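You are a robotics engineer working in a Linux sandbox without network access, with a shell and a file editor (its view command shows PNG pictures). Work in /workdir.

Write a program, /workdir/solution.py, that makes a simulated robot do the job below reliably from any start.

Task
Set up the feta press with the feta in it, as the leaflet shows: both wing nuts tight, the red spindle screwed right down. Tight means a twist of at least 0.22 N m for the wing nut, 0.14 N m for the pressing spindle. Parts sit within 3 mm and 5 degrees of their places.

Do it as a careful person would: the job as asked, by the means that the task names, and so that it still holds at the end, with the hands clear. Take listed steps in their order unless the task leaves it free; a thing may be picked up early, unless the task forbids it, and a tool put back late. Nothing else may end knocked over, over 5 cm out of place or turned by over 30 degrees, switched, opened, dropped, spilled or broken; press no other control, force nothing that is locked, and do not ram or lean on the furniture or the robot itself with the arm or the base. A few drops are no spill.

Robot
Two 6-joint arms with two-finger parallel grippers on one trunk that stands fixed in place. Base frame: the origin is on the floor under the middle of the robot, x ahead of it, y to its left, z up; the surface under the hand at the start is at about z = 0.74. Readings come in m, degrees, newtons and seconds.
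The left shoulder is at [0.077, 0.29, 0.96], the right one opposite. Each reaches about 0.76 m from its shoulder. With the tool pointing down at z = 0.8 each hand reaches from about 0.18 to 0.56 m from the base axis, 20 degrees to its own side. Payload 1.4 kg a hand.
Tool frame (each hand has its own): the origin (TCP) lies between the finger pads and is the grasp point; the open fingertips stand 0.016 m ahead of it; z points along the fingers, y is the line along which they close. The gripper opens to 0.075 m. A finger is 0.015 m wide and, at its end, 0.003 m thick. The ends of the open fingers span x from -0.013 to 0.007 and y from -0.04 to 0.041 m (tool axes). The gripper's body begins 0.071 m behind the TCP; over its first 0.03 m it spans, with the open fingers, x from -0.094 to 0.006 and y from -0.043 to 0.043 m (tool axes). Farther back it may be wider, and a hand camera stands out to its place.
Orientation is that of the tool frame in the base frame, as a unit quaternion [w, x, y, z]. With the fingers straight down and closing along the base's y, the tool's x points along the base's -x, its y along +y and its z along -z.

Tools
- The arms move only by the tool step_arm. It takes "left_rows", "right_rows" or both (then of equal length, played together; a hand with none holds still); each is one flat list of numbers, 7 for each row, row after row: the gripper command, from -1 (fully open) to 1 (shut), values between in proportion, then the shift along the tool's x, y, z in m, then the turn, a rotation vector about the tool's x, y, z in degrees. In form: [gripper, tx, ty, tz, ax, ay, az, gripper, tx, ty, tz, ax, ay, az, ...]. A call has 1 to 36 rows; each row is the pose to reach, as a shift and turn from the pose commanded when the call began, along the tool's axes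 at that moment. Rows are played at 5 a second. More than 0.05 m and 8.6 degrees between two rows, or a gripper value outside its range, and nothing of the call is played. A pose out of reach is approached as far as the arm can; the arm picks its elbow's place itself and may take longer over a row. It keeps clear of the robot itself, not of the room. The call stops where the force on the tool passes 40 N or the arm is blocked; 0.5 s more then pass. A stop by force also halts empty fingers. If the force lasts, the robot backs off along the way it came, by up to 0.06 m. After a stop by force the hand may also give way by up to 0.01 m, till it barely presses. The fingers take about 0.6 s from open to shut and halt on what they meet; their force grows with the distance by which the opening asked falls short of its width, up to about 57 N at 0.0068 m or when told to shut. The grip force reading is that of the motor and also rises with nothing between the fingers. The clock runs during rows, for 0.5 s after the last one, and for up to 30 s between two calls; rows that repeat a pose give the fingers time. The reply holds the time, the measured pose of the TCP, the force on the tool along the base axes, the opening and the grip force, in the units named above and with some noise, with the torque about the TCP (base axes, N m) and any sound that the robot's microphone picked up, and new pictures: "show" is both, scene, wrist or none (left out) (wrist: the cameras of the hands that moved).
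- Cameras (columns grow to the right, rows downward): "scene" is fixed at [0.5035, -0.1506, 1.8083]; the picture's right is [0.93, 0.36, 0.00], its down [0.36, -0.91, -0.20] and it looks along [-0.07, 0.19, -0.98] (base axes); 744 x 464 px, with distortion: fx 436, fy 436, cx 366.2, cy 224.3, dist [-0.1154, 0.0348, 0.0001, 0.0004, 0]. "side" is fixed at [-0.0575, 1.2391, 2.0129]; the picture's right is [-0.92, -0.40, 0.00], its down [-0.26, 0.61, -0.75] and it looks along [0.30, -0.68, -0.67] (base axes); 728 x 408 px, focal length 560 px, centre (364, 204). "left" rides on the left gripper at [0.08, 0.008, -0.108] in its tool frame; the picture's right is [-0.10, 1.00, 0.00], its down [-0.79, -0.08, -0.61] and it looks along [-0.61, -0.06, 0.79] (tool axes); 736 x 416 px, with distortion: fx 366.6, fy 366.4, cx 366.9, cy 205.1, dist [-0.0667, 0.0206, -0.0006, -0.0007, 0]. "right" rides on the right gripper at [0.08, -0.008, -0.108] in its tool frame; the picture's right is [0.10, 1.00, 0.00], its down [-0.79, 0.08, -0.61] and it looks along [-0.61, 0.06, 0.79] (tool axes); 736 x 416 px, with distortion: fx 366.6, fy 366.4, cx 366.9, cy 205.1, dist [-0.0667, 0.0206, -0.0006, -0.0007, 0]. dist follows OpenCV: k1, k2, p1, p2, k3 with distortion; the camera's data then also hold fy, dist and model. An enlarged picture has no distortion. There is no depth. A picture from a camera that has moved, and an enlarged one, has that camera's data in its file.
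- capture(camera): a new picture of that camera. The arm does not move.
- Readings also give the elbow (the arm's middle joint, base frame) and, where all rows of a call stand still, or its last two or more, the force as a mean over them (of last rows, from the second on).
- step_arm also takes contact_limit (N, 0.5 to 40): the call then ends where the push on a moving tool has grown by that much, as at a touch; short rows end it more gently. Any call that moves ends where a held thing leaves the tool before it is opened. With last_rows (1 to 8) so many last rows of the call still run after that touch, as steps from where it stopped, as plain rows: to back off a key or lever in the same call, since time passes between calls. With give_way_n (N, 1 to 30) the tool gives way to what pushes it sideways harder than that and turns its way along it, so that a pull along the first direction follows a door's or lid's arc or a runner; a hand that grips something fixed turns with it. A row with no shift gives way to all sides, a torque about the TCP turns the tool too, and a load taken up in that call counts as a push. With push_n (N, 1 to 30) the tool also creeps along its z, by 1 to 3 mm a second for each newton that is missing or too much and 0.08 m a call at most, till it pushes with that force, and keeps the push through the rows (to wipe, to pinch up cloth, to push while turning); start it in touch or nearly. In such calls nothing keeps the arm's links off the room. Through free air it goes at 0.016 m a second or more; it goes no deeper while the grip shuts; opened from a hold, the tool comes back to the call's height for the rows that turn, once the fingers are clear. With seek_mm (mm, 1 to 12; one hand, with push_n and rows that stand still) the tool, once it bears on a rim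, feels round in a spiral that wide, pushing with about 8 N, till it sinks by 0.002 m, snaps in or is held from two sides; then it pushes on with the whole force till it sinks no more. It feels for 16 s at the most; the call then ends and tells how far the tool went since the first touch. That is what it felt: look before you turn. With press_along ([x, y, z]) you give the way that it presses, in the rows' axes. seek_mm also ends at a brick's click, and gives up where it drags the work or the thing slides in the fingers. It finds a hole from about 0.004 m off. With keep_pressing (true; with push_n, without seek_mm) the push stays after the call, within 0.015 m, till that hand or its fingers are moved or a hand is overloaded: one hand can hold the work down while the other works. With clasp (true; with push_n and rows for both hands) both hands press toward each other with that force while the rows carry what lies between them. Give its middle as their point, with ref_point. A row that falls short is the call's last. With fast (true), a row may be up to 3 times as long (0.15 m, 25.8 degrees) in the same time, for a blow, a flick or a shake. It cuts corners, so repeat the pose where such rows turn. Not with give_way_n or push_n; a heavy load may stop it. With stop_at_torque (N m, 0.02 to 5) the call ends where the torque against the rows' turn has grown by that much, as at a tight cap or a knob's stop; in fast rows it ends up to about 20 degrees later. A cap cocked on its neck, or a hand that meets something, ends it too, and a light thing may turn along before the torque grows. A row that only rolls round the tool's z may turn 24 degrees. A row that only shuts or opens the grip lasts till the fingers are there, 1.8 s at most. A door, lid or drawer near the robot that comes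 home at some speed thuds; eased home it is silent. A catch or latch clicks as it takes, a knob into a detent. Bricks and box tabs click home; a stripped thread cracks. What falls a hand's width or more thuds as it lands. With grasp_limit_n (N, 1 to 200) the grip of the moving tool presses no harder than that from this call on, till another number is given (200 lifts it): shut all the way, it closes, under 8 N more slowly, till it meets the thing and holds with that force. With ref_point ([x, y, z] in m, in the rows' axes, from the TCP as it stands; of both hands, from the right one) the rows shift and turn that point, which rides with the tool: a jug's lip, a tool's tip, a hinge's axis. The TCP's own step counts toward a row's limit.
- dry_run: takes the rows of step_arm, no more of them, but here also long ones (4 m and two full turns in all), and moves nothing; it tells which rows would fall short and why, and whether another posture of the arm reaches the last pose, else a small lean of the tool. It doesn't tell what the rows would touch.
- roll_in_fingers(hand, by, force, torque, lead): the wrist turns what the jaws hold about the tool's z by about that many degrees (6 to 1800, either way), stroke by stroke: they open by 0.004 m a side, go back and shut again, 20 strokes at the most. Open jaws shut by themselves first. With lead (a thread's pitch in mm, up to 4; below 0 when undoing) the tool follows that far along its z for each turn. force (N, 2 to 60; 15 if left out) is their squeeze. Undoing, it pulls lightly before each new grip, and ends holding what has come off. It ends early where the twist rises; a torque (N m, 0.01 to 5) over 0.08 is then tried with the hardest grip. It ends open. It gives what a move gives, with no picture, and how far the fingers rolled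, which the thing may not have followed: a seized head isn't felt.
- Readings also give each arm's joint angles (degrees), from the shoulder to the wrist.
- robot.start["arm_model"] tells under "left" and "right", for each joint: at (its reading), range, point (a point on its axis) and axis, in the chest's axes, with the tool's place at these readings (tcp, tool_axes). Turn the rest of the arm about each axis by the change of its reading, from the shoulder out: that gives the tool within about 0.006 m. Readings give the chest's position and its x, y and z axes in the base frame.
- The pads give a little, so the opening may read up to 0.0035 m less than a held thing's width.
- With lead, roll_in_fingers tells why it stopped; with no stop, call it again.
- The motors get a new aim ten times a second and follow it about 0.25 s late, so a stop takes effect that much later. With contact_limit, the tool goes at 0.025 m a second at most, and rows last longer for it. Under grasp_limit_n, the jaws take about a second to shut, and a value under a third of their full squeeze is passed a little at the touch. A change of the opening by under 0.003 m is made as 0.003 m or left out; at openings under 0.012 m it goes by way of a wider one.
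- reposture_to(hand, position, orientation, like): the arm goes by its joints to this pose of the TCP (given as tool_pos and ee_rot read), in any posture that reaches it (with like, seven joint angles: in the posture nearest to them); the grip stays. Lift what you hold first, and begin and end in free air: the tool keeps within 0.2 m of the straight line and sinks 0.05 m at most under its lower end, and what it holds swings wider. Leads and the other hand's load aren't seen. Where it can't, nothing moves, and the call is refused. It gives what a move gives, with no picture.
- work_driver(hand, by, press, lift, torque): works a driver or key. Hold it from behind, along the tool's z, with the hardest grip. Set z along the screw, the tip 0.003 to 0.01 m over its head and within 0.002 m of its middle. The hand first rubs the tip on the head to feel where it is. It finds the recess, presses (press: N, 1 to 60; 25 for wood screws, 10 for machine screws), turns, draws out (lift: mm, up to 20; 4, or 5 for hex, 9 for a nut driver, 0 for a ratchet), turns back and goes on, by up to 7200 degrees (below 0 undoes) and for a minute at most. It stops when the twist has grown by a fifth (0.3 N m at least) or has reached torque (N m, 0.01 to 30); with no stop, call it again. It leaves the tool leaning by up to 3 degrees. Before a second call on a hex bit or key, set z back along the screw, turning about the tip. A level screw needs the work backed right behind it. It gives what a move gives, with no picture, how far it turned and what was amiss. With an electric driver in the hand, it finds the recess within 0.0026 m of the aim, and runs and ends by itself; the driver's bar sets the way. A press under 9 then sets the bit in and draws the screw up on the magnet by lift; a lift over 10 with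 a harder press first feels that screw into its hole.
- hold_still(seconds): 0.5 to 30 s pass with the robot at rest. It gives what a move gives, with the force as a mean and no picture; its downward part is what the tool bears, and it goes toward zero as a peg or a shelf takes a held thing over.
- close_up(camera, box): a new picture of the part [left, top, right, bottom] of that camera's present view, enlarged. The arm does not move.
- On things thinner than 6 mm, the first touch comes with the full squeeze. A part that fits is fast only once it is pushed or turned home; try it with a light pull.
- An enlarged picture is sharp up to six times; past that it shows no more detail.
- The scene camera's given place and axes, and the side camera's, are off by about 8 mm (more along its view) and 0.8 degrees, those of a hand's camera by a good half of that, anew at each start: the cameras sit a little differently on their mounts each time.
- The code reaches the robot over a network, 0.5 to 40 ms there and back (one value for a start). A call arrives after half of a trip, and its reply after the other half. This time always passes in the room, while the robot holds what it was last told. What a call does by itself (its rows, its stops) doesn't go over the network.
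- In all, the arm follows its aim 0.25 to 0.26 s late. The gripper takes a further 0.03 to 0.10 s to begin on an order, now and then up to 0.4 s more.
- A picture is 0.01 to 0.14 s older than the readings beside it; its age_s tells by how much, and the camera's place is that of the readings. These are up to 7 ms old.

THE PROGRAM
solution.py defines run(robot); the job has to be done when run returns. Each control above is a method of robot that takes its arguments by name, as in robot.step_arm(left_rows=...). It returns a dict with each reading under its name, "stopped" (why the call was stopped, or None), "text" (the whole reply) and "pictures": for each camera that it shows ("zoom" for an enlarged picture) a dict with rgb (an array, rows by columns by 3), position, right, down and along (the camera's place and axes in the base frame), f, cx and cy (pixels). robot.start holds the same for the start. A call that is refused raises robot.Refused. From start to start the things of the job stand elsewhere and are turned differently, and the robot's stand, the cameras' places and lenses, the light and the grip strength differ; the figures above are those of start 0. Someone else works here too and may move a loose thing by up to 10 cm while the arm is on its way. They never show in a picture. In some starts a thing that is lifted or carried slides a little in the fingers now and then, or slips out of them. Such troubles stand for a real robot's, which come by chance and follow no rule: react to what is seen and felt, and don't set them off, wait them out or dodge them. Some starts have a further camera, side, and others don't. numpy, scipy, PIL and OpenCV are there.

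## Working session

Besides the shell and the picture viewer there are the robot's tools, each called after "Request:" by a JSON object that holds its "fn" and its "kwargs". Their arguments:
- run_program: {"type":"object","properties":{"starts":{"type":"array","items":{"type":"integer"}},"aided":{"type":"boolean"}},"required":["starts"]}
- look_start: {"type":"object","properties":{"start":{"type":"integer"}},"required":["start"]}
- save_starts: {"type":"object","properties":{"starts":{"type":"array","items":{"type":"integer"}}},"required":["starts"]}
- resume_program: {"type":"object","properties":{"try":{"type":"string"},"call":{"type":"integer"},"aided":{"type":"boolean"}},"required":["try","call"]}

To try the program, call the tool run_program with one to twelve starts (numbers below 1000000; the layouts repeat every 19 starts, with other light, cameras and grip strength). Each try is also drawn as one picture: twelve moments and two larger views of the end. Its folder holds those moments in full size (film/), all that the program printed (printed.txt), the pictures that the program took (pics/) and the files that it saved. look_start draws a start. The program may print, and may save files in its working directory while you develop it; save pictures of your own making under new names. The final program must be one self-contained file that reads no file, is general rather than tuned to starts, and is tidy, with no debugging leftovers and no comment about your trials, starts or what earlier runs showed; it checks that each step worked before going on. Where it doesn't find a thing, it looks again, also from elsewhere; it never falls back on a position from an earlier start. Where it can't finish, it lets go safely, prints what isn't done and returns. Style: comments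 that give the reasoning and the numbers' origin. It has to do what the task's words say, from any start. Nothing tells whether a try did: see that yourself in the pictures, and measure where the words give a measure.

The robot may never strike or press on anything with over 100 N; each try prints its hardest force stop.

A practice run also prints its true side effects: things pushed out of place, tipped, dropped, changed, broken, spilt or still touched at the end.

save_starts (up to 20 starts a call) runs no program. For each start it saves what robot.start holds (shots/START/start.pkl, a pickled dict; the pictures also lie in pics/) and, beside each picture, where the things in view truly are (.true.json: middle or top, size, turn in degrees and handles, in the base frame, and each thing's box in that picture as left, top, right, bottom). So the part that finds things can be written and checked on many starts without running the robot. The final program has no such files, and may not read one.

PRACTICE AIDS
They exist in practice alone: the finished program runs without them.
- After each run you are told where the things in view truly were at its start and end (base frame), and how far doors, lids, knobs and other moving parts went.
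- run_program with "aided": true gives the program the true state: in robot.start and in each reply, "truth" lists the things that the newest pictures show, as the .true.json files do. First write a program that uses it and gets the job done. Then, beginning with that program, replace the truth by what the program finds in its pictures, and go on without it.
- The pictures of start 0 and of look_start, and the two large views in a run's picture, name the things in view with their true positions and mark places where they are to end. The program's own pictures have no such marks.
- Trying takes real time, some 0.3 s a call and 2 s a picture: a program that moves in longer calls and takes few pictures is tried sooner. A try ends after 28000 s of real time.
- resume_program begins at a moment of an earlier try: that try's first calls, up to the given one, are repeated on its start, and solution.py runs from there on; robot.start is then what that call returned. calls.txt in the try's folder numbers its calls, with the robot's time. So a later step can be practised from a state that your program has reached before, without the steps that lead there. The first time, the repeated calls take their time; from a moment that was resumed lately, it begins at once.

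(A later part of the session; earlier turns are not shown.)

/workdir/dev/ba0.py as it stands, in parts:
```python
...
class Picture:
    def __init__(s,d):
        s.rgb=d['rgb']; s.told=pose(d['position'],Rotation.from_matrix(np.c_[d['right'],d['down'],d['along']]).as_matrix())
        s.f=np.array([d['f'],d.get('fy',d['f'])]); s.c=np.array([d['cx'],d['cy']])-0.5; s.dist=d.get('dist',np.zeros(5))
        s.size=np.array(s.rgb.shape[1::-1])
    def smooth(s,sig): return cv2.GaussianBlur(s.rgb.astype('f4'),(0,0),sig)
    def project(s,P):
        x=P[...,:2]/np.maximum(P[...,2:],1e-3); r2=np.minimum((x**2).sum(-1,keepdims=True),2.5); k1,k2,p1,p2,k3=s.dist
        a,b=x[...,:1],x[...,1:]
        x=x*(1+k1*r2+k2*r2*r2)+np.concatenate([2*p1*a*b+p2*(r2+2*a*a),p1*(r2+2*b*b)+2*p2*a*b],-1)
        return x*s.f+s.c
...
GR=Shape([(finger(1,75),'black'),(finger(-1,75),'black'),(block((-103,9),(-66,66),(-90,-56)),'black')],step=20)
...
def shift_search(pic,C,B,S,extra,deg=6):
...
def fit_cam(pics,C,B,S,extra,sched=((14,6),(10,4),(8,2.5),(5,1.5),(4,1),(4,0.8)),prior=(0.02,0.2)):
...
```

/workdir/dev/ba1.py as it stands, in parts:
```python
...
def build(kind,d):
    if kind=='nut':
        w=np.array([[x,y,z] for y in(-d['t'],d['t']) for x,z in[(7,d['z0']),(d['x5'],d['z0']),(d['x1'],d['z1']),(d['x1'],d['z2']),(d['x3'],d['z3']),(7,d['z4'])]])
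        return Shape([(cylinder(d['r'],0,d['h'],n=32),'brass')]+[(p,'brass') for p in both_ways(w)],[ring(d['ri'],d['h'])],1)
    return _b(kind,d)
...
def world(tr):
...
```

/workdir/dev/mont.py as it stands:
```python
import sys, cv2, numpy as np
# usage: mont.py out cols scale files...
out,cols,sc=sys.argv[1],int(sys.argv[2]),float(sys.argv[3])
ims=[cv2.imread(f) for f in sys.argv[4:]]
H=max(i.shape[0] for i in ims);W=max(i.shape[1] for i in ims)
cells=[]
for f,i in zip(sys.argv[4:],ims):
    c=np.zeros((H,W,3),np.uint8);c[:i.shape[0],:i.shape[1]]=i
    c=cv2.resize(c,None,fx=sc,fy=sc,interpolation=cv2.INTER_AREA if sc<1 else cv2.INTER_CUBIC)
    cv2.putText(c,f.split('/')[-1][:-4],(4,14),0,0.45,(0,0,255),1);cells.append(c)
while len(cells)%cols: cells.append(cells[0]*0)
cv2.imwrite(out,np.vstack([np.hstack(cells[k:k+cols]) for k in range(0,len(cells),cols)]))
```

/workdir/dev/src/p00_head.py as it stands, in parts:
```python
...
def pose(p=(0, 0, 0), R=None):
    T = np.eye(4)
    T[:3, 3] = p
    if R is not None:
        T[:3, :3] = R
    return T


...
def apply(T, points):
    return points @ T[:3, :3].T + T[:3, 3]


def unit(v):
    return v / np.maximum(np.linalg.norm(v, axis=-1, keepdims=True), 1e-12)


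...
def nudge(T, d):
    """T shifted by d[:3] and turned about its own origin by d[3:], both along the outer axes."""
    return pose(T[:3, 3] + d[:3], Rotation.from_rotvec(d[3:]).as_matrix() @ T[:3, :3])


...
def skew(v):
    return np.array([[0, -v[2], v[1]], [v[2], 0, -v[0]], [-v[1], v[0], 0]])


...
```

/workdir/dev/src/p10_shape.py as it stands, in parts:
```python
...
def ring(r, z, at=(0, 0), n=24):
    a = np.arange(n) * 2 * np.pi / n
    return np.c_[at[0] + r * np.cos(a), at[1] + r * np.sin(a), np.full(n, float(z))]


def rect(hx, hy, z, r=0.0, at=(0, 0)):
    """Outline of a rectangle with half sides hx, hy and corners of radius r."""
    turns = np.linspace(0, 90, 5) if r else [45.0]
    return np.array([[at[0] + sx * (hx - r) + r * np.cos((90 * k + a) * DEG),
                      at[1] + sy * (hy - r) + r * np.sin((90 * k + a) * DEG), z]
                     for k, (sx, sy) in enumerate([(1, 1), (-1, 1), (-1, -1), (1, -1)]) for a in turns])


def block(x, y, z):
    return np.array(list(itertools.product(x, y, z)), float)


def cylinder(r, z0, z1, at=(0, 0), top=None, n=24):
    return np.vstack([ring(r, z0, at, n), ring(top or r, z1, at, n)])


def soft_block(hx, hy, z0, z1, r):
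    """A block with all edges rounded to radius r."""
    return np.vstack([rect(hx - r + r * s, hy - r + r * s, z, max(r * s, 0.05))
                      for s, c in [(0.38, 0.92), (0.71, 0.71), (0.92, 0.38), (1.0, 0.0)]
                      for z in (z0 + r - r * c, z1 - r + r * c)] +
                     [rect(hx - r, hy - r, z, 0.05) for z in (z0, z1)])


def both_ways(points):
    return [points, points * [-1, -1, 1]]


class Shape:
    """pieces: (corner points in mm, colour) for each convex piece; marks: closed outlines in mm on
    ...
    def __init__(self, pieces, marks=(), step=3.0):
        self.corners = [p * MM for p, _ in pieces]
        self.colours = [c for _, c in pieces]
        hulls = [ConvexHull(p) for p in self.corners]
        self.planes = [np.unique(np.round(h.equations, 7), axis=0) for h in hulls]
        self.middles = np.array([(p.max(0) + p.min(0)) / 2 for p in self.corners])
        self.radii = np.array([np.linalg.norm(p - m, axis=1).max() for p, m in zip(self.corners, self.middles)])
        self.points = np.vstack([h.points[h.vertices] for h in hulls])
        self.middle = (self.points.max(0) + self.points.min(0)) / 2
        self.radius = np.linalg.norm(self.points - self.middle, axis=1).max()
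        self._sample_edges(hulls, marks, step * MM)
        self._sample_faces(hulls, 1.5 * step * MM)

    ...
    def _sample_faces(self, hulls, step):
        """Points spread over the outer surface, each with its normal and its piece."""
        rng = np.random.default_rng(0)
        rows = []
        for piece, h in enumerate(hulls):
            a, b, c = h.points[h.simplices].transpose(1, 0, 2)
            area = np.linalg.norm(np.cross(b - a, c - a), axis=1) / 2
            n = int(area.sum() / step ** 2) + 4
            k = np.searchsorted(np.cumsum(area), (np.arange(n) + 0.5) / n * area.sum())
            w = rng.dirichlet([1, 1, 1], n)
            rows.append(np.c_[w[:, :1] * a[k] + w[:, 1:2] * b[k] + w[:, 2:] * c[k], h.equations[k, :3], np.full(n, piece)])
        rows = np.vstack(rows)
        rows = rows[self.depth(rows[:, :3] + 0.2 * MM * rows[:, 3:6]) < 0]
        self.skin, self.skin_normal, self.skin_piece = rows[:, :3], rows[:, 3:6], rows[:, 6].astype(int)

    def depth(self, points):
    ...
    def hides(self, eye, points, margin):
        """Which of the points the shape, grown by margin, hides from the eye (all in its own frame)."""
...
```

View /workdir/pics/m.png

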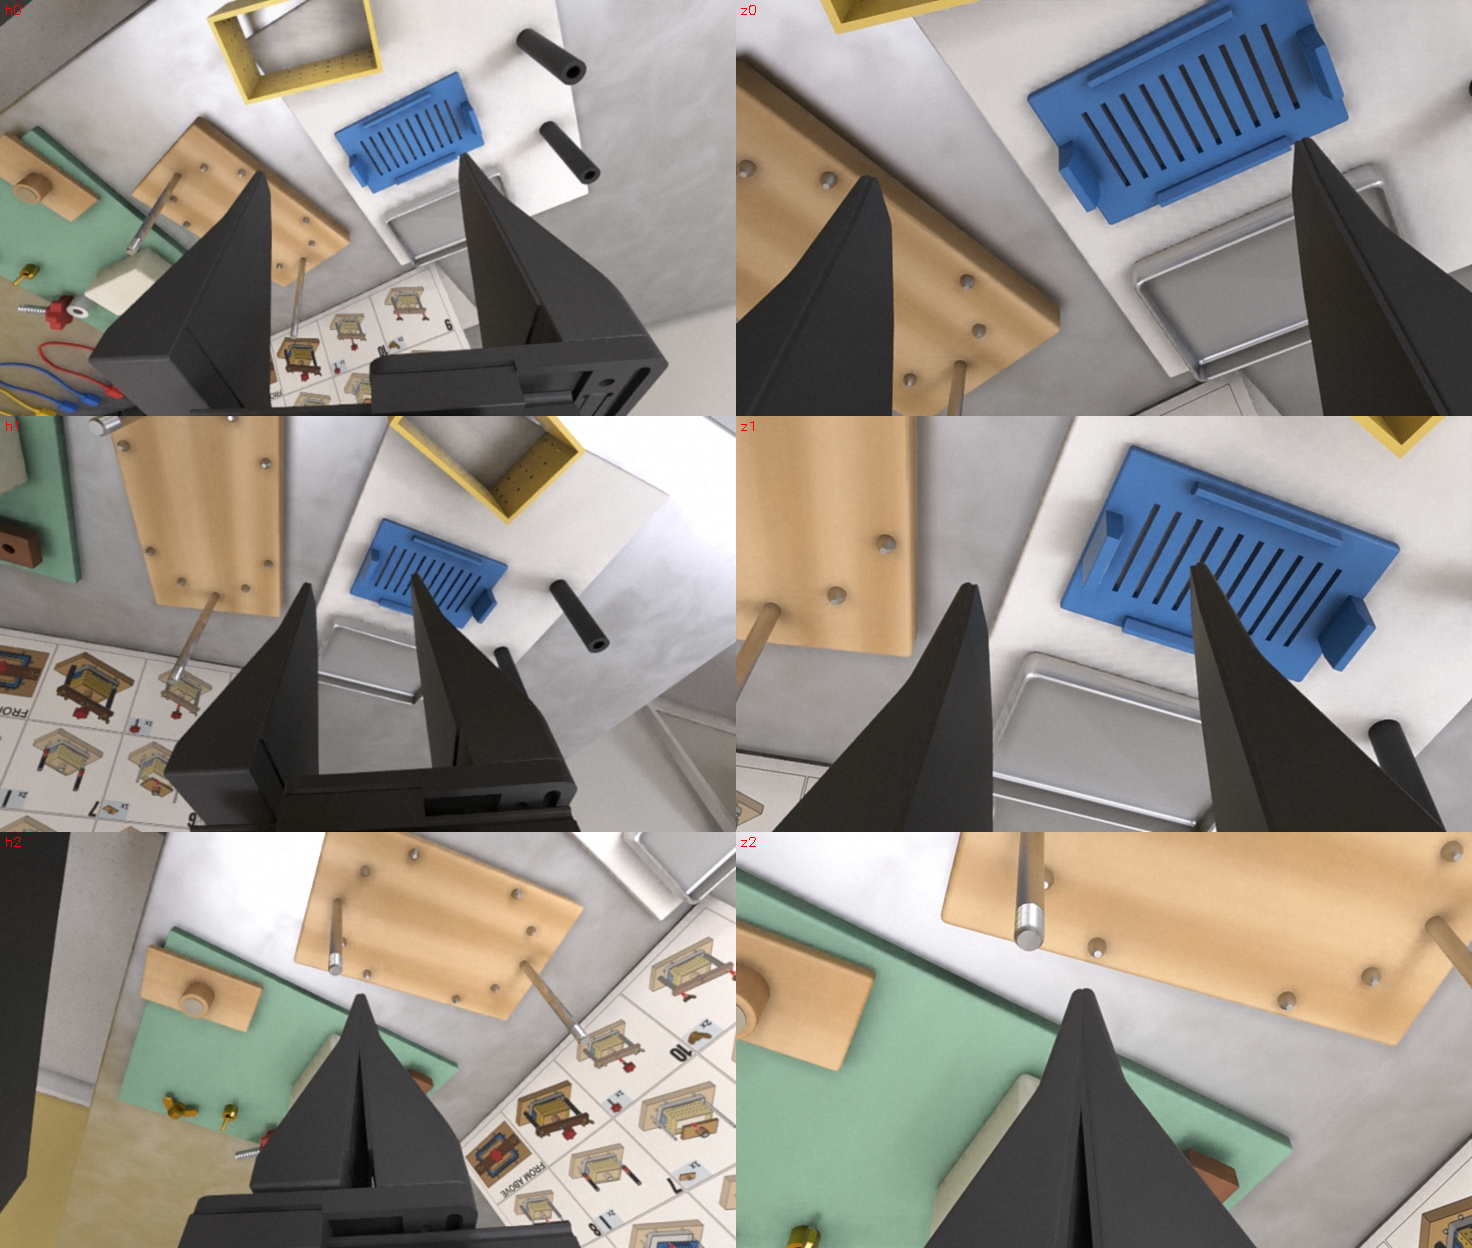

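```bash
cd /workdir/dev && cat > col0.py <<'EOF'
from ba1 import *
D=pickle.load(open('ba1.pkl','rb'))[0]
S={k:build(k,d) for k,d in D.items()}
out=[];cams={}
for k in (0,2,5,7,12,14,17,18):
    d=pickle.load(open(f'../runs/007_start{k}/survey.pkl','rb'))
    tr=d['truth']; tr=tr['things'] if isinstance(tr,dict) else tr
    B=[b for b in world(tr) if b[0] not in('holder',)]
    good=[b for b in B if b[2]['tilt'] in(0,90) and b[0] not in ('green','white')]
    pics=[Picture(z) for z in d['zoom']]
    full=Picture(d['scene'])
    C=shift_search(full,full.told,good,S,[],1.8); C,q=fit_cam(pics,C,good,S,[]); cams[k]=C
    print(k,round(q,2),np.round(gap(full.told,C)*[1e3,1e3,1e3,57,57,57],1))
    V=[(p,C,[],'scene') for p in pics]
    for h in d['hand']:
        p=Picture(h['pic']); M=inv(h['tool'])@p.told
        try:
            C2=shift_search(p,p.told,good,S,[(GR,h['tool'],6*MM)]); C2,q=fit_cam([p],C2,good,S,[(GR,C2@inv(M),6*MM)])
        except ValueError: continue
        if q>0.7: V.append((p,C2,[(GR,C2@inv(M),8*MM),(Shape([(block((-103,9),(-46,46),(-90,-56)),'k'),(np.array([[x,y,z] for z,x0,t in[(17,-8,4),(-60,-103,29)] for x in(x0,8) for y in(-h['w']*500-t,h['w']*500+t)],float),'k')],step=20),C2@inv(M),4*MM)],h['h']))
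    for p,C,ex,cam in V:
        im=p.smooth(0.7)
        for b in B:
            if b[2]['tilt'] not in(0,90): continue
            s=S[b[0]]; eye=apply(inv(b[1]),C[:3,3]); i=np.flatnonzero((unit(eye-s.skin)*s.skin_normal).sum(1)>0.2)
            P=apply(inv(C)@b[1],s.skin[i]); u=p.project(P); ok=(P[:,2]>0.03)&(u>4).all(1)&(u<p.size-5).all(1); i=i[ok]
            if len(i)==0: continue
            i=i[~s.hides(eye,s.skin[i],-0.15*MM)]
            for s2,T2,m in [(S[c[0]],c[1],(-0.2 if c[0] in('green','white') else 3)*MM) for c in B if c is not b]+ex:
                if len(i): i=i[~s2.hides(apply(inv(T2),C[:3,3]),apply(inv(T2)@b[1],s.skin[i]),m)]
            if len(i)==0: continue
            u=np.round(p.project(apply(inv(C)@b[1],s.skin[i]))).astype(int)
            for c,px,nz in zip(np.array(s.colours)[s.skin_piece[i]],im[u[:,1],u[:,0]],(s.skin_normal[i]@b[1][:3,:3].T)[:,2]): out.append((k,cam,b[0],c,*px,nz))
pickle.dump((out,cams),open('col0.pkl','wb'))
EOF
time python3 col0.py && python3 - <<'EOF'
import pickle,numpy as np,cv2
out,c=pickle.load(open('/workdir/dev/col0.pkl','rb'))
cl=np.array([o[3] for o in out]); px=np.array([o[4:7] for o in out],'f4')
hsv=cv2.cvtColor(px[None]/255,cv2.COLOR_RGB2HSV)[0]
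for c in np.unique(cl):
    h=hsv[cl==c].copy(); h[:,0]=(h[:,0]+40)%360-40
    print(c,len(h),*[np.round(np.percentile(h[:,k],[5,15,50,85,95]),2) for k in range(3)])
im=np.full((900,1400,3),255,'u1')
L=np.log(px+8); a=L[:,0]-L[:,1]; b=L[:,1]-L[:,2]
col=dict(blue=(255,0,0),red=(0,0,255),green=(0,160,0),yellow=(0,220,220),brass=(255,0,255),wood=(0,140,255),brown=(40,40,120),cream=(200,200,0),white=(150,150,150),black=(0,0,0))
for c,bgr in col.items():
    i=np.random.permutation(np.flatnonzero(cl==c))[:2500]
    for j in i: cv2.circle(im,(int(600+a[j]*500),int(700-b[j]*400)),1,bgr,-1)
for v in np.arange(-1,1.6,0.25): cv2.line(im,(int(600+v*500),0),(int(600+v*500),900),(220,220,220) if v else (0,0,0)); cv2.line(im,(0,int(700-v*400)),(1400,int(700-v*400)),(220,220,220) if v else (0,0,0))
cv2.imwrite('/workdir/pics/m.png',im)
EOF
```

```text
0 0.83 [-5.7  0.4 -4.   0.2 -0.3  0.2]
2 0.81 [ 2.1 -1.3 -1.5 -0.6  0.1 -0.1]
5 0.83 [ 1.   3.7 -2.   0.4  0.2  0.2]
7 0.79 [11.1 -1.3  4.9  0.1  1.2  0. ]
12 0.82 [-8.3  2.7  5.9  0.  -0.6  0. ]
14 0.8 [-4.8  7.2 -1.1  0.4  0.1  0.1]
17 0.81 [-4.6  3.8 11.4 -0.4 -0.4  0.6]
18 0.82 [ -7.3  -7.1 -19.    0.1  -0.5  -0.3]
black 9846 [ -0.41  17.24  33.82  84.6  218.6 ] [0.02 0.04 0.1  0.19 0.2 ] [0.15 0.17 0.21 0.28 0.37]
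blue 19866 [211.18 212.2  214.19 216.07 217.48] [0.31 0.41 0.5  0.6  0.64] [0.31 0.39 0.54 0.67 0.73]
brass 20345 [38.33 40.34 46.   59.91 76.4 ] [0.28 0.39 0.64 0.79 0.87] [0.26 0.32 0.52 0.91 0.98]
brown 20987 [17.46 18.64 21.86 39.14 58.98] [0.21 0.31 0.4  0.51 0.57] [0.17 0.24 0.44 0.54 0.62]
cream 9125 [35.05 36.55 47.39 79.94 95.42] [0.03 0.05 0.14 0.22 0.24] [0.44 0.51 0.79 0.93 1.  ]
red 8192 [ 0.57  2.81  5.43 16.83 23.22] [0.42 0.47 0.59 0.7  0.74] [0.27 0.32 0.51 0.69 0.76]
steel 22571 [ 10.69  20.33  32.8  197.65 240.38] [0.01 0.03 0.09 0.39 0.48] [0.35 0.42 0.56 0.81 0.99]
white 1904 [ 27.84  30.41  39.89  49.99 109.85] [0.   0.02 0.04 0.1  0.14] [0.45 0.6  0.79 0.97 1.  ]
wood 122465 [29.97 30.82 32.66 34.82 38.49] [0.28 0.34 0.4  0.46 0.5 ] [0.42 0.6  0.71 0.86 0.94]
yellow 17487 [37.91 39.16 41.4  44.27 47.99] [0.38 0.45 0.55 0.64 0.68] [0.36 0.42 0.55 0.74 0.86]
real	0m49.032s
user	0m50.753s
sys	0m1.395s
```

View /workdir/pics/m.png

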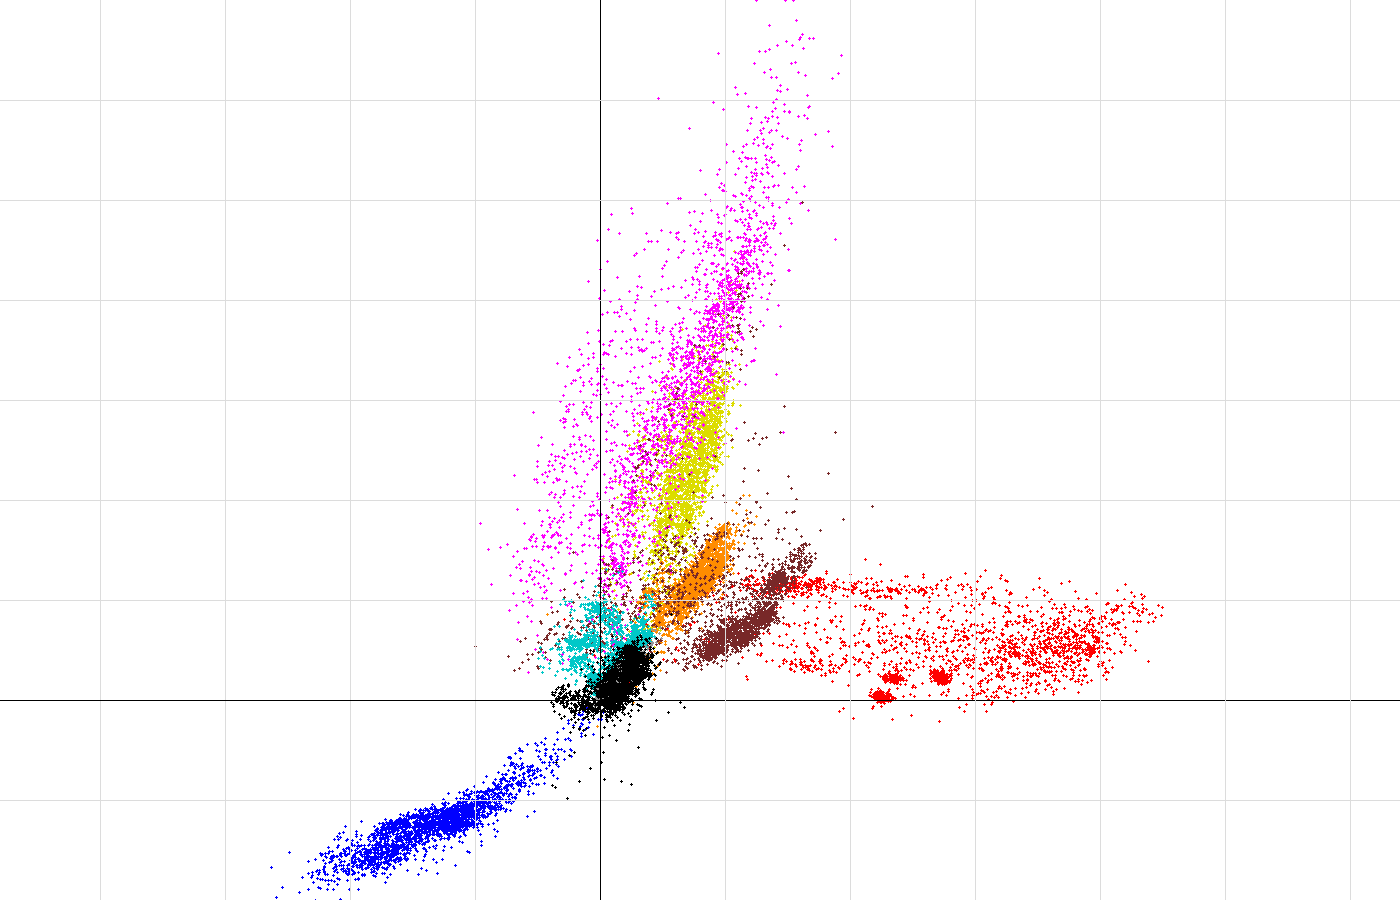

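```bash
cd /workdir/dev && cat > src/p20_parts.py <<'EOF'


# --------------------------------------------------------------------------------------
# The parts, in mm as measured from pictures. Origin: middle of the underside; x: the long side.
# --------------------------------------------------------------------------------------
TABLE = 0.74
BOARD = 12 * MM
ROD_X, ROD_TOP = 88 * MM, 134 * MM


def base_shape():
    pins = [np.vstack([cylinder(3.8, 25, 27.2, (sx * x, sy * y), n=16), ring(1.4, 30.7, (sx * x, sy * y), 16)])
            for x, y in [(75, 30), (45, 52.5)] for sx in (1, -1) for sy in (1, -1)]
    return Shape([(soft_block(110, 62.5, 0, 25, 4), "wood")] +
                 [(p, None) for p in both_ways(cylinder(3.95, 25, 134, (88, 0))) + pins], step=2.5)


def tray_shape():
    outer, inner = rect(69.6, 47.1, 0, 4), rect(67.8, 45.3, 0, 2.2)
    walls = [np.array([outer[k - 1], outer[k], inner[k - 1], inner[k]]) for k in range(len(outer))]
    return Shape([(np.vstack([outer, outer + 2 * Z]), "steel")] + [(np.vstack([w, w + 17.8 * Z]), "steel") for w in walls])


def drain_shape():
    rail = [[x, y, z] for x in (-35, 35) for y, z in [(34, 6), (34, 8.3), (37, 12.7), (39.8, 12.7), (39.8, 6)]]
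    tab = [[x, y, z] for y in (-14, 14) for x, z in [(56.6, 6), (56.6, 19.5), (59.6, 27.5), (64.5, 27.5), (64.5, 6)]]
    pieces = [block((-65, 65), (-42.7, 42.7), (0, 6))] + both_ways(np.array(rail)) + both_ways(np.array(tab))
    return Shape([(p, "blue") for p in pieces], [rect(1.4, 24, 6, at=(x, 0)) for x in range(-45, 50, 10)])


def mould_shape():
    walls = both_ways(block((-55.5, 55.5), (29.5, 33), (0, 55))) + both_ways(block((52, 55.5), (-33, 33), (0, 55)))
    return Shape([(p, "yellow") for p in walls])


def nut_shape():
    wing = [[x, y, z] for y in (-1.8, 1.8) for x, z in [(7, 3), (11.7, 3), (20.8, 12.2), (20.8, 20.8), (15, 22.6), (7, 12.8)]]
    return Shape([(p, "brass") for p in [cylinder(8.5, 0, 13, n=32)] + both_ways(np.array(wing))], [ring(5.1, 13)], step=1.2)


def spindle_shape():
    knob = [cylinder(10, 40.6, 49.4), cylinder(18.3, 49.4, 63)] + [cylinder(6, 49.4, 63, p[:2], n=16) for p in ring(17.5, 0, n=6)]
    return Shape([(cylinder(5.4, 0, 40.6), None)] + [(p, "red") for p in knob], step=1.5)


SHAPES = {
    "base": base_shape(), "tray": tray_shape(), "drain": drain_shape(), "mould": mould_shape(),
    "feta": Shape([(soft_block(50.1, 27.5, 0, 40.3, 4.6), "cream")]),
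    "plate": Shape([(block((-50.8, 50.8), (-28.3, 28.3), (0, 7.7)), "wood"), (cylinder(12.9, 7.7, 29.5), "wood")], [ring(9.1, 29.5)], 2),
    "tube": Shape([(cylinder(8.9, 0, 86, n=32), "black")], [ring(4.8, 86)], 2),
    "bar": Shape([(block((-105, 105), (-16, 16), (0, 13.8)), "brown")],
                 [ring(4.7, 13.8, (88, 0)), ring(4.7, 13.8, (-88, 0)), ring(12.1, 13.8), ring(6.5, 13.8)], 2),
    "nut": nut_shape(), "spindle": spindle_shape(),
    "holder": Shape([(cylinder(11, 0, 22, n=32), "white")], [ring(6, 22)], 2),
    "green board": Shape([(block((-124.8, 124.8), (-164.8, 164.8), (0, 12)), "green")], step=7),
    "white board": Shape([(block((-124.8, 124.8), (-164.8, 164.8), (0, 12)), "white")], step=7),
}
EOF
cat > src/p30_picture.py <<'EOF'


# --------------------------------------------------------------------------------------
# Pictures, and fitting a shape's pose to the edges and colours in one
# --------------------------------------------------------------------------------------
# Ranges of hue (degrees), saturation and brightness, wide enough for any of the cameras' casts.
COLOURS = {
    "blue": (198, 230, 0.25, 1, 0.1, 1), "red": (-12, 19, 0.38, 1, 0.1, 1), "brown": (8, 28, 0.2, 0.68, 0.1, 0.75),
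    "wood": (26, 39, 0.24, 0.6, 0.3, 1), "yellow": (37, 56, 0.35, 1, 0.2, 1), "brass": (35, 75, 0.36, 1, 0.1, 1),
    "green": (90, 170, 0.14, 1, 0.2, 1), "black": (-60, 300, 0, 0.35, 0, 0.33), "cream": (28, 110, 0, 0.3, 0.4, 1),
    "white": (-60, 300, 0, 0.17, 0.45, 1), "steel": (-60, 300, 0, 0.22, 0.25, 1),
}
PALE = ("cream", "white", "steel")  # the table has these colours too, so they don't mark an outline
BINS = 8  # directions of edges


class Picture:
    def __init__(self, shot):
        self.rgb = shot["rgb"]
        self.told = pose(shot["position"], Rotation.from_matrix(np.c_[shot["right"], shot["down"], shot["along"]]).as_matrix())
        self.f = np.array([shot["f"], shot.get("fy", shot["f"])])
        self.centre = np.array([shot["cx"], shot["cy"]]) - 0.5  # counted from the first pixel's middle
        self.dist = shot.get("dist")
        self.size = np.array(self.rgb.shape[1::-1])
        self.fine = cv2.GaussianBlur(self.rgb.astype("f4"), (0, 0), 0.8)
        self._maps = {}

    def project(self, points):
        """Pixels of points given in the camera's axes."""
        x = points[..., :2] / np.maximum(points[..., 2:], 1e-3)
        if self.dist is not None:
            r2 = np.minimum(x[..., :1] ** 2 + x[..., 1:] ** 2, 2.5)
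            x = x * (1 + r2 * (self.dist[0] + r2 * self.dist[1])).astype(x.dtype)
        return x * self.f.astype(x.dtype) + self.centre.astype(x.dtype)

    def shows(self, points, border=4):
        u = self.project(points)
        return (points[..., 2] > 0.03) & (u > border).all(-1) & (u < self.size - 1 - border).all(-1)

    def tint(self, colour, stride=1):
        """How well each pixel fits the colour, 0 to 1, in a map with every stride-th pixel."""
        if (colour, stride) not in self._maps:
            if stride > 1:
                fit = cv2.GaussianBlur(self.tint(colour), (0, 0), stride / 1.5)[::stride, ::stride]
            else:
                if "hsv" not in self._maps:
                    hue, sat, val = cv2.split(cv2.cvtColor(self.fine / 255, cv2.COLOR_RGB2HSV))
                    self._maps["hsv"] = np.where(hue > 300, hue - 360, hue), sat, val
                limits = np.reshape(COLOURS[colour], (3, 2)).tolist()
                beyond = [np.maximum(low - v, v - high) / soft for v, (low, high), soft in zip(self._maps["hsv"], limits, (4, 0.08, 0.08))]
                fit = np.clip(1 - np.maximum.reduce(beyond), 0, 1)
            self._maps[colour, stride] = np.ascontiguousarray(fit)
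        return self._maps[colour, stride]

    def edges(self, stride):
        """For each direction, how clear an edge lies within about a stride of each stride-th pixel."""
        if stride not in self._maps:
            if 0 not in self._maps:
                gx, gy = cv2.Sobel(self.fine, -1, 1, 0, scale=1 / 8), cv2.Sobel(self.fine, -1, 0, 1, scale=1 / 8)
                xx, yy, xy = (cv2.blur(cv2.transform(a * b, np.ones((1, 3))), (3, 3)) for a, b in [(gx, gx), (gy, gy), (gx, gy)])
                power = np.hypot(xx - yy, 2 * xy) + 1e-6
                clear, cos, sin = power / (power + 12), (xx - yy) / power, 2 * xy / power
                self._maps[0] = [clear * np.clip((cos * float(np.cos(a)) + sin * float(np.sin(a)) - 0.55) / 0.35, 0, 1)
                                 for a in np.arange(BINS) * 2 * np.pi / BINS]
            reach = np.ones((stride // 2 * 2 + 1,) * 2, "u1")
            self._maps[stride] = np.array([cv2.GaussianBlur(cv2.dilate(m, reach)[::stride, ::stride], (0, 0), 0.8) for m in self._maps[0]])
        return self._maps[stride]


class Sight:
    """What a camera at C would see of a shape at T. blockers: (shape, pose, margin) of what may hide it."""

    def __init__(self, picture, C, shape, T, blockers=()):
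        self.picture, self.C, self.shape = picture, C, shape
        eye = apply(inv(T), C[:3, 3])
        towards = unit(eye - shape.at)
        facing1, facing2 = np.sum(towards * shape.n1, 1), np.sum(towards * shape.n2, 1)
        outline = (facing1 > 0) != (facing2 > 0)
        edge = np.flatnonzero(outline | shape.sharp & (facing1 > 0.05) & (facing2 > 0.05))
        skin = np.flatnonzero((np.sum(unit(eye - shape.skin) * shape.skin_normal, 1) > 0.3) & shape.skin_tinted)
        skin = skin[::len(skin) // 150 + 1]
        points = np.vstack([shape.at[edge], shape.skin[skin]])
        seen = ~shape.hides(eye, points, -0.15 * MM)
        whole = seen[:len(edge)].sum()
        seen &= picture.shows(apply(inv(C) @ T, points))
        # What a thing rests on must not hide its foot, so the rays end a little short.
        short = apply(T, points + 4 * MM * unit(eye - points))
        for other, at, margin in blockers:
            back = inv(at)
            seen[seen] = ~other.hides(apply(back, C[:3, 3]), apply(back, short[seen]), margin)
        self.edge, self.skin = edge[seen[:len(edge)]], skin[seen[len(edge):]]
        self.outline = outline[self.edge] & (np.array(shape.colours, object)[shape.piece[self.edge]] == shape.colour)
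        self.share = len(self.edge) / max(whole, 1)
        if len(self.edge):
            self.place(T)

    def place(self, T):
        """Pixels and outward normals of the edge samples, and how a nudge of T moves them."""
        self.T, shape, C, i = T, self.shape, self.C, self.edge
        points = apply(inv(C) @ T, shape.at[i])
        self.pixels = self.picture.project(points)
        slide = (self.picture.project(points[:, None] + 1e-5 * C[:3, :3]) - self.pixels[:, None]) / 1e-5
        arms = shape.at[i] @ T[:3, :3].T
        self.moves = np.concatenate([slide, np.cross(arms[:, :, None], slide, axis=1)], 1)
        along = unit(np.einsum("nk,nkj->nj", shape.along[i] @ T[:3, :3].T, slide))
        normals = np.c_[-along[:, 1], along[:, 0]]
        out = np.einsum("nk,nkj,nj->n", (shape.n1[i] + shape.n2[i]) @ T[:3, :3].T, slide, normals)
        self.normals = normals * np.where(out < 0, -1, 1)[:, None]

    def rate(self, nudges, stride, most=120):
        """A quick score, about 0 to 1, for each of many nudges of the pose."""
        picture, shape, T = self.picture, self.shape, self.T
        k = np.arange(0, len(self.edge), len(self.edge) // most + 1)
        skin = self.skin[::len(self.skin) // (most // 3) + 1]
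        local = np.vstack([shape.at[self.edge[k]], shape.skin[skin]]).astype("f4")
        turns = self.C[:3, :3].T @ Rotation.from_rotvec(nudges[:, 3:]).as_matrix() @ T[:3, :3]
        shifts = (T[:3, 3] + nudges[:, :3] - self.C[:3, 3]) @ self.C[:3, :3]
        u = picture.project(local @ turns.transpose(0, 2, 1).astype("f4") + shifts[:, None].astype("f4")) / stride
        edges = picture.edges(stride)
        height, width = edges.shape[1:]

        def index(v):
            v = (v + 0.5).astype("i4")
            return np.clip(v[..., 1], 0, height - 1) * width + np.clip(v[..., 0], 0, width - 1)

        normals = self.normals[k]
        bins = np.round(np.arctan2(normals[:, 1], normals[:, 0]) / np.pi * BINS).astype("i4") % BINS
        score = edges.take(index(u[:, :len(k)]) + bins * (height * width)).mean(1)
        tint = picture.tint(shape.colour, stride)
        if len(skin):
            score += 0.5 * tint.take(index(u[:, len(k):])).mean(1)
        rim = np.flatnonzero(self.outline[k])
        if len(rim) and shape.colour not in PALE:
            score -= 0.3 * tint.take(index(u[:, rim] + (1 + 2 / stride) * normals[rim].astype("f4"))).mean(1)
        return score / 1.5

    def peaks(self, reach):
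        """The clearest edges within reach pixels across each sample: their offsets and their weights."""
        steps = np.arange(-reach - 2, reach + 3)
        along = self.normals[:, ::-1] * [1, -1]

        def read(image, offsets, aside=0.0):
            where = (self.pixels + aside * along)[:, None] + offsets[..., None] * self.normals[:, None]
            return cv2.remap(image, where.astype("f4"), None, cv2.INTER_LINEAR, borderMode=cv2.BORDER_REPLICATE)

        profile = sum(read(self.picture.fine, steps, aside) for aside in (-1.5, 0, 1.5)) / 3
        slope = np.linalg.norm(profile[:, 2:] - profile[:, :-2], axis=2) / 2
        before, at, after = slope[:, :-2], slope[:, 1:-1], slope[:, 2:]
        offsets = steps[2:-2] + np.clip(0.5 * (before - after) / np.minimum(before - 2 * at + after, -1e-6), -1, 1)
        weights = np.where((at > before) & (at >= after), at ** 2 / (at ** 2 + 12), 0)
        if self.shape.colour not in PALE:  # an outline has the thing's colour on its inner side
            inside = read(self.picture.tint(self.shape.colour), offsets - 2)
            weights = weights * np.where(self.outline[:, None], 0.35 + 0.65 * inside, 1)
        return offsets, weights

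    def tinted(self):
        """The share of the visible surface that has the thing's colour."""
        if not len(self.skin):
            return 1.0
        u = self.picture.project(apply(inv(self.C) @ self.T, self.shape.skin[self.skin]))
        u = np.clip(np.round(u).astype(int), 0, self.picture.size - 1)
        return float(self.picture.tint(self.shape.colour)[u[:, 1], u[:, 0]].mean())


def match(offsets, weights, spread):
    """For each sample, the offset of the edge that probably is its own, and how probably it has one."""
    w = weights * np.exp(-0.5 * np.minimum((offsets / spread) ** 2, 50))
    w = w / (w.sum(1, keepdims=True) + 0.15)
    sure = w.sum(1)
    return (w * offsets).sum(1) / (sure + 1e-9), sure


def search(sight, cov, keep=3):
    """The few best-scoring nudges within the covariance: random trials that close in on their best."""
    rng = np.random.default_rng(0)
    root = np.linalg.cholesky(cov)
    moves = np.einsum("nkj,kl->njl", sight.moves, root).reshape(-1, 6)
    power, axes = np.linalg.eigh(moves.T @ moves / len(sight.edge))
    pixels, root = np.sqrt(np.maximum(power, 1e-6)), root @ axes  # pixels per sigma along each axis
    if pixels.max() < 1.5:
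        return np.zeros((1, 6))
    stride = 2 ** int(np.clip(np.round(np.log2(pixels.max() / 4)), 1, 4))
    trials = rng.normal(size=(2500, 6)) * 1.4 * np.minimum(pixels / stride, 1)
    while True:
        score = sight.rate(trials @ root.T, stride) - 0.004 * np.sum(trials ** 2, 1)
        best = []
        for _ in range(keep if stride <= 2 else 8):
            best.append(trials[score.argmax()])
            score[np.linalg.norm((trials - best[-1]) * pixels, axis=1) < 2 * stride] = -9
        best = np.array(best)
        if stride <= 2:
            break
        trials = np.repeat(best, 200, 0) + rng.normal(size=(1600, 6)) * np.minimum(0.5 * stride / pixels, 0.7)
        stride //= 2
    for spread in (1.5, 0.8):
        trials = best[:, None] + rng.normal(size=(keep, 200, 6)) * np.minimum(spread / pixels, 0.6)
        score = sight.rate(trials.reshape(-1, 6) @ root.T, 2).reshape(keep, -1) - 0.004 * np.sum(trials ** 2, 2)
        best = trials[np.arange(keep), score.argmax(1)]
    return best[score.max(1) > score.max() - 0.08] @ root.T


class Fit:
    """The pose near T, within the covariance of nudges, at which a shape best fits a picture."""

    def __init__(self, picture, C, shape, T, cov, blockers=()):
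        self.T, self.score, self.support, self.tint, self.sight = T, -9.0, 0.0, 0.0, Sight(picture, C, shape, T, blockers)
        self.in_view = len(self.sight.edge) >= 20 and self.sight.share > 0.1
        if not self.in_view:
            return
        prior = np.linalg.inv(cov)
        for d in search(self.sight, cov):
            for spreads in [(3, 2), (1.5, 1), (1, 0.8)]:
                sight = Sight(picture, C, shape, nudge(T, d), blockers)
                if len(sight.edge) < 15:
                    break
                offsets, weights = sight.peaks(int(2 * spreads[0]) + 1)
                J, step = np.einsum("nkj,nj->nk", sight.moves, sight.normals), np.zeros(6)
                # Samples less than 8 pixels apart share their errors.
                worth = min(1.0, np.median(np.linalg.norm(sight.moves[:, :3], axis=(1, 2))) * shape.step / 11)
                for spread in np.repeat(spreads, 3):
                    miss, sure = match(offsets - (J @ step)[:, None], weights, spread)
                    w = sure * worth / spread ** 2
                    info = J.T @ (J * w[:, None])
                    step = step + np.linalg.solve(info + prior, J.T @ (w * miss) - prior @ (d + step))
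                d = gap(T, nudge(sight.T, step))
            else:
                sight.place(nudge(T, d))
                support, tint, surprise = float(sure.mean()), sight.tinted(), float(d @ prior @ d)
                score = support + 0.4 * tint - 0.003 * surprise
                if score > self.score:
                    self.T, self.d, self.info, self.sight = sight.T, d, info, sight
                    self.score, self.support, self.tint, self.surprise = score, support, tint, surprise
EOF
python3 - <<'EOF'
import re
p='/workdir/dev/src/p10_shape.py'; s=open(p).read()
s=s.replace('''        self.colours = [c for _, c in pieces]
''','''        self.colours = [c for _, c in pieces]
        self.colour = next(c for c in self.colours if c)
        self.step = step * MM
''')
s=s.replace('''        self.skin, self.skin_normal, self.skin_piece = rows[:, :3], rows[:, 3:6], rows[:, 6].astype(int)
''','''        self.skin, self.skin_normal = rows[:, :3], rows[:, 3:6]
        self.skin_tinted = np.array([c is not None for c in self.colours])[rows[:, 6].astype(int)]
''')
open(p,'w').write(s)
EOF
cat > mk.sh <<'EOF'
#!/bin/bash
# concatenates the pieces into dev/lib.py
cd /workdir/dev && cat src/p*.py > lib.tmp && mv lib.tmp lib.py
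EOF
chmod +x mk.sh; ./mk.sh; time python3 -c "import lib; print({k:(len(s.at),len(s.skin)) for k,s in lib.SHAPES.items()})"
```

```text
{'base': (5449, 5417), 'tray': (866, 2163), 'drain': (920, 1468), 'mould': (620, 2071), 'feta': (1251, 1086), 'plate': (662, 1758), 'tube': (1447, 592), 'bar': (600, 2239), 'nut': (581, 641), 'spindle': (1564, 1491), 'holder': (440, 256), 'green board': (338, 1622), 'white board': (338, 1622)}
real	0m0.937s
user	0m1.449s
sys	0m0.087s
```

```bash
cd /workdir/dev && cat > fin0.py <<'EOF'
from lib import *
import pickle, x0, sys
from scipy.spatial import cKDTree
np.set_printoptions(suppress=True,linewidth=200,precision=2)
# z, xp, yo, xm, yi
F=np.array([[16,6,2.5,-7,0],[12,7,4,-10,0],[4,7,5.5,-16,0],[-8,7,8,-27,0],[-26,7,15,-47,1],[-42,7,22,-68,2],[-52,7,26,-85,2]],float)
def jaws(F,w):
    sec=[np.array([[xp,yi,z],[xp,yo,z],[xm,yi+2,z],[xm,yi,z]])+[0,w/2,0] for z,xp,yo,xm,yi in F]
    P=[np.vstack(p) for p in zip(sec,sec[1:])]
    return Shape([(p*[1,s,1],'black') for p in P for s in(1,-1)],step=1.5)
def lines(F,w,t):
    # sample points on the outer and the inner edge
    out=[]
    for s in(1,-1):
        O=np.c_[F[:,1],s*(F[:,2]+w/2),F[:,0]]; I=np.c_[F[:,3],s*(F[:,4]+w/2),F[:,0]]
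        tip=np.array([[F[0,1],s*(w/2),F[0,0]],O[0]])
        for L in([O,I,tip] if w>30 else [O,tip]):
            for a,b in zip(L,L[1:]): out.append(np.c_[a+(b-a)*t[:,None],np.tile(b-a,(len(t),1))])
        if w>30: a,b=tip[0],I[0]; out.append(np.c_[a+(b-a)*t[:,None],np.tile(b-a,(len(t),1))])
    return np.vstack(out)*MM
V={}
for k in range(19):
    s=pickle.load(open(f'../shots/{k}/start.pkl','rb'))
    for h in HANDS:
        p=Picture(s['pictures'][h]); V[k,h]=dict(M=inv(x0.pose(s,h))@p.told,pics=[(p,75)])
for k in (0,2,5,7,12,14,17,18):
    for e in pickle.load(open(f'../runs/007_start{k}/survey.pkl','rb'))['hand']:
        V[k,e['h']]['pics']+=[(Picture(e['pic']),e['w']*1000),(Picture(e['zoom']),e['w']*1000)]
for h in HANDS:
    Ms=[v['M'] for k,v in V.items() if k[1]==h]; M=pose(np.mean([m[:3,3] for m in Ms],0),Rotation.from_matrix([m[:3,:3] for m in Ms]).mean().as_matrix())
    print(h,M[:3,3]*1000,Rotation.from_matrix(M[:3,:3]).as_rotvec(degrees=True),np.std([gap(M,m) for m in Ms],0)*[1e3,1e3,1e3,57,57,57])
    for k,v in V.items():
        if k[1]==h: v['M0']=M
sd=np.array([4.5*MM]*3+[0.45*DEG]*3)
J75=jaws(F,75)
for k,v in V.items():
    Tc=v['M0'][:3,3]; A=np.eye(6); A[:3,3:]=skew(Tc)
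    f=Fit(v['pics'][0][0],v['M0'],J75,np.eye(4),A@np.diag(sd**2)@A.T); v['M']=inv(f.T)@v['M0']
t=np.linspace(0.1,0.9,6); F0=F.copy()
sF=np.tile([2,2,3,5,1.],(len(F),1)); sF[0,0]=0.05; sF[:3,4]=0.02; sF[1:,1]=0.3; sF[0,1]=1
for it,(R,sig) in enumerate([(14,6),(12,4),(8,3),(6,2),(5,1.5),(4,1),(4,.8),(4,.8),(4,.7)]):
    nF=F.size; n=nF+6*len(V); H=np.zeros((n,n)); g=np.zeros(n); st=[];res=[]
    for j,(k,v) in enumerate(V.items()):
        ix=np.r_[np.arange(nF),nF+6*j+np.arange(6)]
        for p,w in v['pics']:
            L=lines(F,w,t); pr=lambda P,M=v['M']:p.project(apply(inv(M),P)); u=pr(L[:,:3]); ok=p.shows(apply(inv(v['M']),L[:,:3]),8)
            a=unit(pr(L[:,:3]+1e-3*L[:,3:])-u); nn=np.c_[-a[:,1],a[:,0]]
            cols=[(pr(lines(F+1e-3*e.reshape(F.shape),w,t)[:,:3])-u)/1e-3 for e in np.eye(nF)]+[(pr(L[:,:3],nudge(v['M'],1e-6*e))-u)/1e-6 for e in np.eye(6)]
            J=np.einsum('knj,nj->nk',np.array(cols),nn)[ok]
            s=Sight.__new__(Sight); s.picture=p; s.pixels=u[ok]; s.normals=nn[ok]; s.shape=SHAPES['tray']
            off,wt=s.peaks(R); off2=off
            # dark on one side only
            rd=lambda o:cv2.remap(p.fine.mean(2),(s.pixels[:,None]+o[...,None]*s.normals[:,None]).astype('f4'),None,1,borderMode=1)
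            a1,a2=rd(off-2.5),rd(off+2.5); wt=wt*(np.abs(a1-a2)>25)*(np.minimum(a1,a2)<85)
            r,su=match(off,wt,sig); st.append(su); res.append(r[su>.5]); ww=su/sig**2*0.2
            H[np.ix_(ix,ix)]+=J.T@(J*ww[:,None]); g[ix]+=J.T@(ww*r)
        i6=ix[nF:]; H[i6,i6]+=sd**-2; g[i6]+=gap(v['M'],v['M0'])/sd**2
    H[np.arange(nF),np.arange(nF)]+=sF.ravel()**-2; g[:nF]+=((F0-F)/sF**2).ravel()
    d=np.linalg.solve(H,g); F=F+d[:nF].reshape(F.shape)
    for j,v in enumerate(V.values()): v['M']=nudge(v['M'],d[nF+6*j:][:6])
    print(it,np.concatenate(st).mean().round(2),np.concatenate(res).std().round(2))
print(F)
G=np.array([gap(v['M0'],v['M']) for v in V.values()])*[1e3,1e3,1e3,57,57,57]; print(G.mean(0),G.std(0)); print(G[:8])
pickle.dump((F,{k:v['M'] for k,v in V.items()}),open('fin0.pkl','wb'))
for i,(p,w) in enumerate(V[2,'left']['pics'][1:]):
    im=p.rgb[:,:,::-1].copy()
    for u in p.project(apply(inv(V[2,'left']['M']),lines(F,w,t)[:,:3])): cv2.circle(im,(int(u[0]*16),int(u[1]*16)),16,(255,0,255),-1,cv2.LINE_AA,4)
    cv2.imwrite(f'../pics/h{i}.png',im)
EOF
time python3 fin0.py; cd ..; python3 dev/mont.py pics/m.png 2 1 pics/h{0,1,2,3}.png
```

```text
left [  79.76    7.9  -106.88] [-28.44 -31.37  91.77] [0.38 0.33 0.31 0.08 0.06 0.08]
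right [  79.89   -7.78 -107.15] [-30.54 -27.74  81.09] [0.8  0.59 0.31 0.07 0.05 0.06]
0 0.77 3.32
1 0.79 1.63
2 0.8 1.01
3 0.79 0.81
4 0.77 0.72
5 0.74 0.6
6 0.72 0.49
7 0.71 0.46
8 0.7 0.43
[[ 16.01   4.82   2.71  -5.97  -0.01]
 [ 10.7    6.84   2.17 -10.9   -0.01]
 [  1.97   6.72   3.71 -18.73  -0.01]
 [-13.74   6.96   6.35 -32.1    0.77]
 [-26.57   7.24  11.44 -43.52   1.54]
 [-45.15   7.33  19.2  -61.47   2.9 ]
 [-52.17   7.32  21.9  -85.59   1.54]]
[-1.76  0.15  0.2   0.04  0.01 -0.03] [3.71 2.34 5.27 0.33 0.29 0.22]
[[-2.43 -1.   -5.15 -0.23  0.33  0.02]
 [-1.23 -1.17 -4.66  0.56  0.01  0.47]
 [-4.3  -0.45 -0.79 -0.18 -0.48  0.08]
 [ 0.41 -2.88  2.32 -0.11  0.06  0.37]
 [-3.35 -0.28  3.23 -0.63 -0.06 -0.35]
 [-3.38  1.35  7.    0.35 -0.19  0.22]
 [ 0.57  0.48  3.82 -0.03 -0.15 -0.42]
 [ 3.89  2.36 -3.21  0.22 -0.33 -0.05]]
real	0m28.368s
user	0m27.876s
sys	0m1.196s
```

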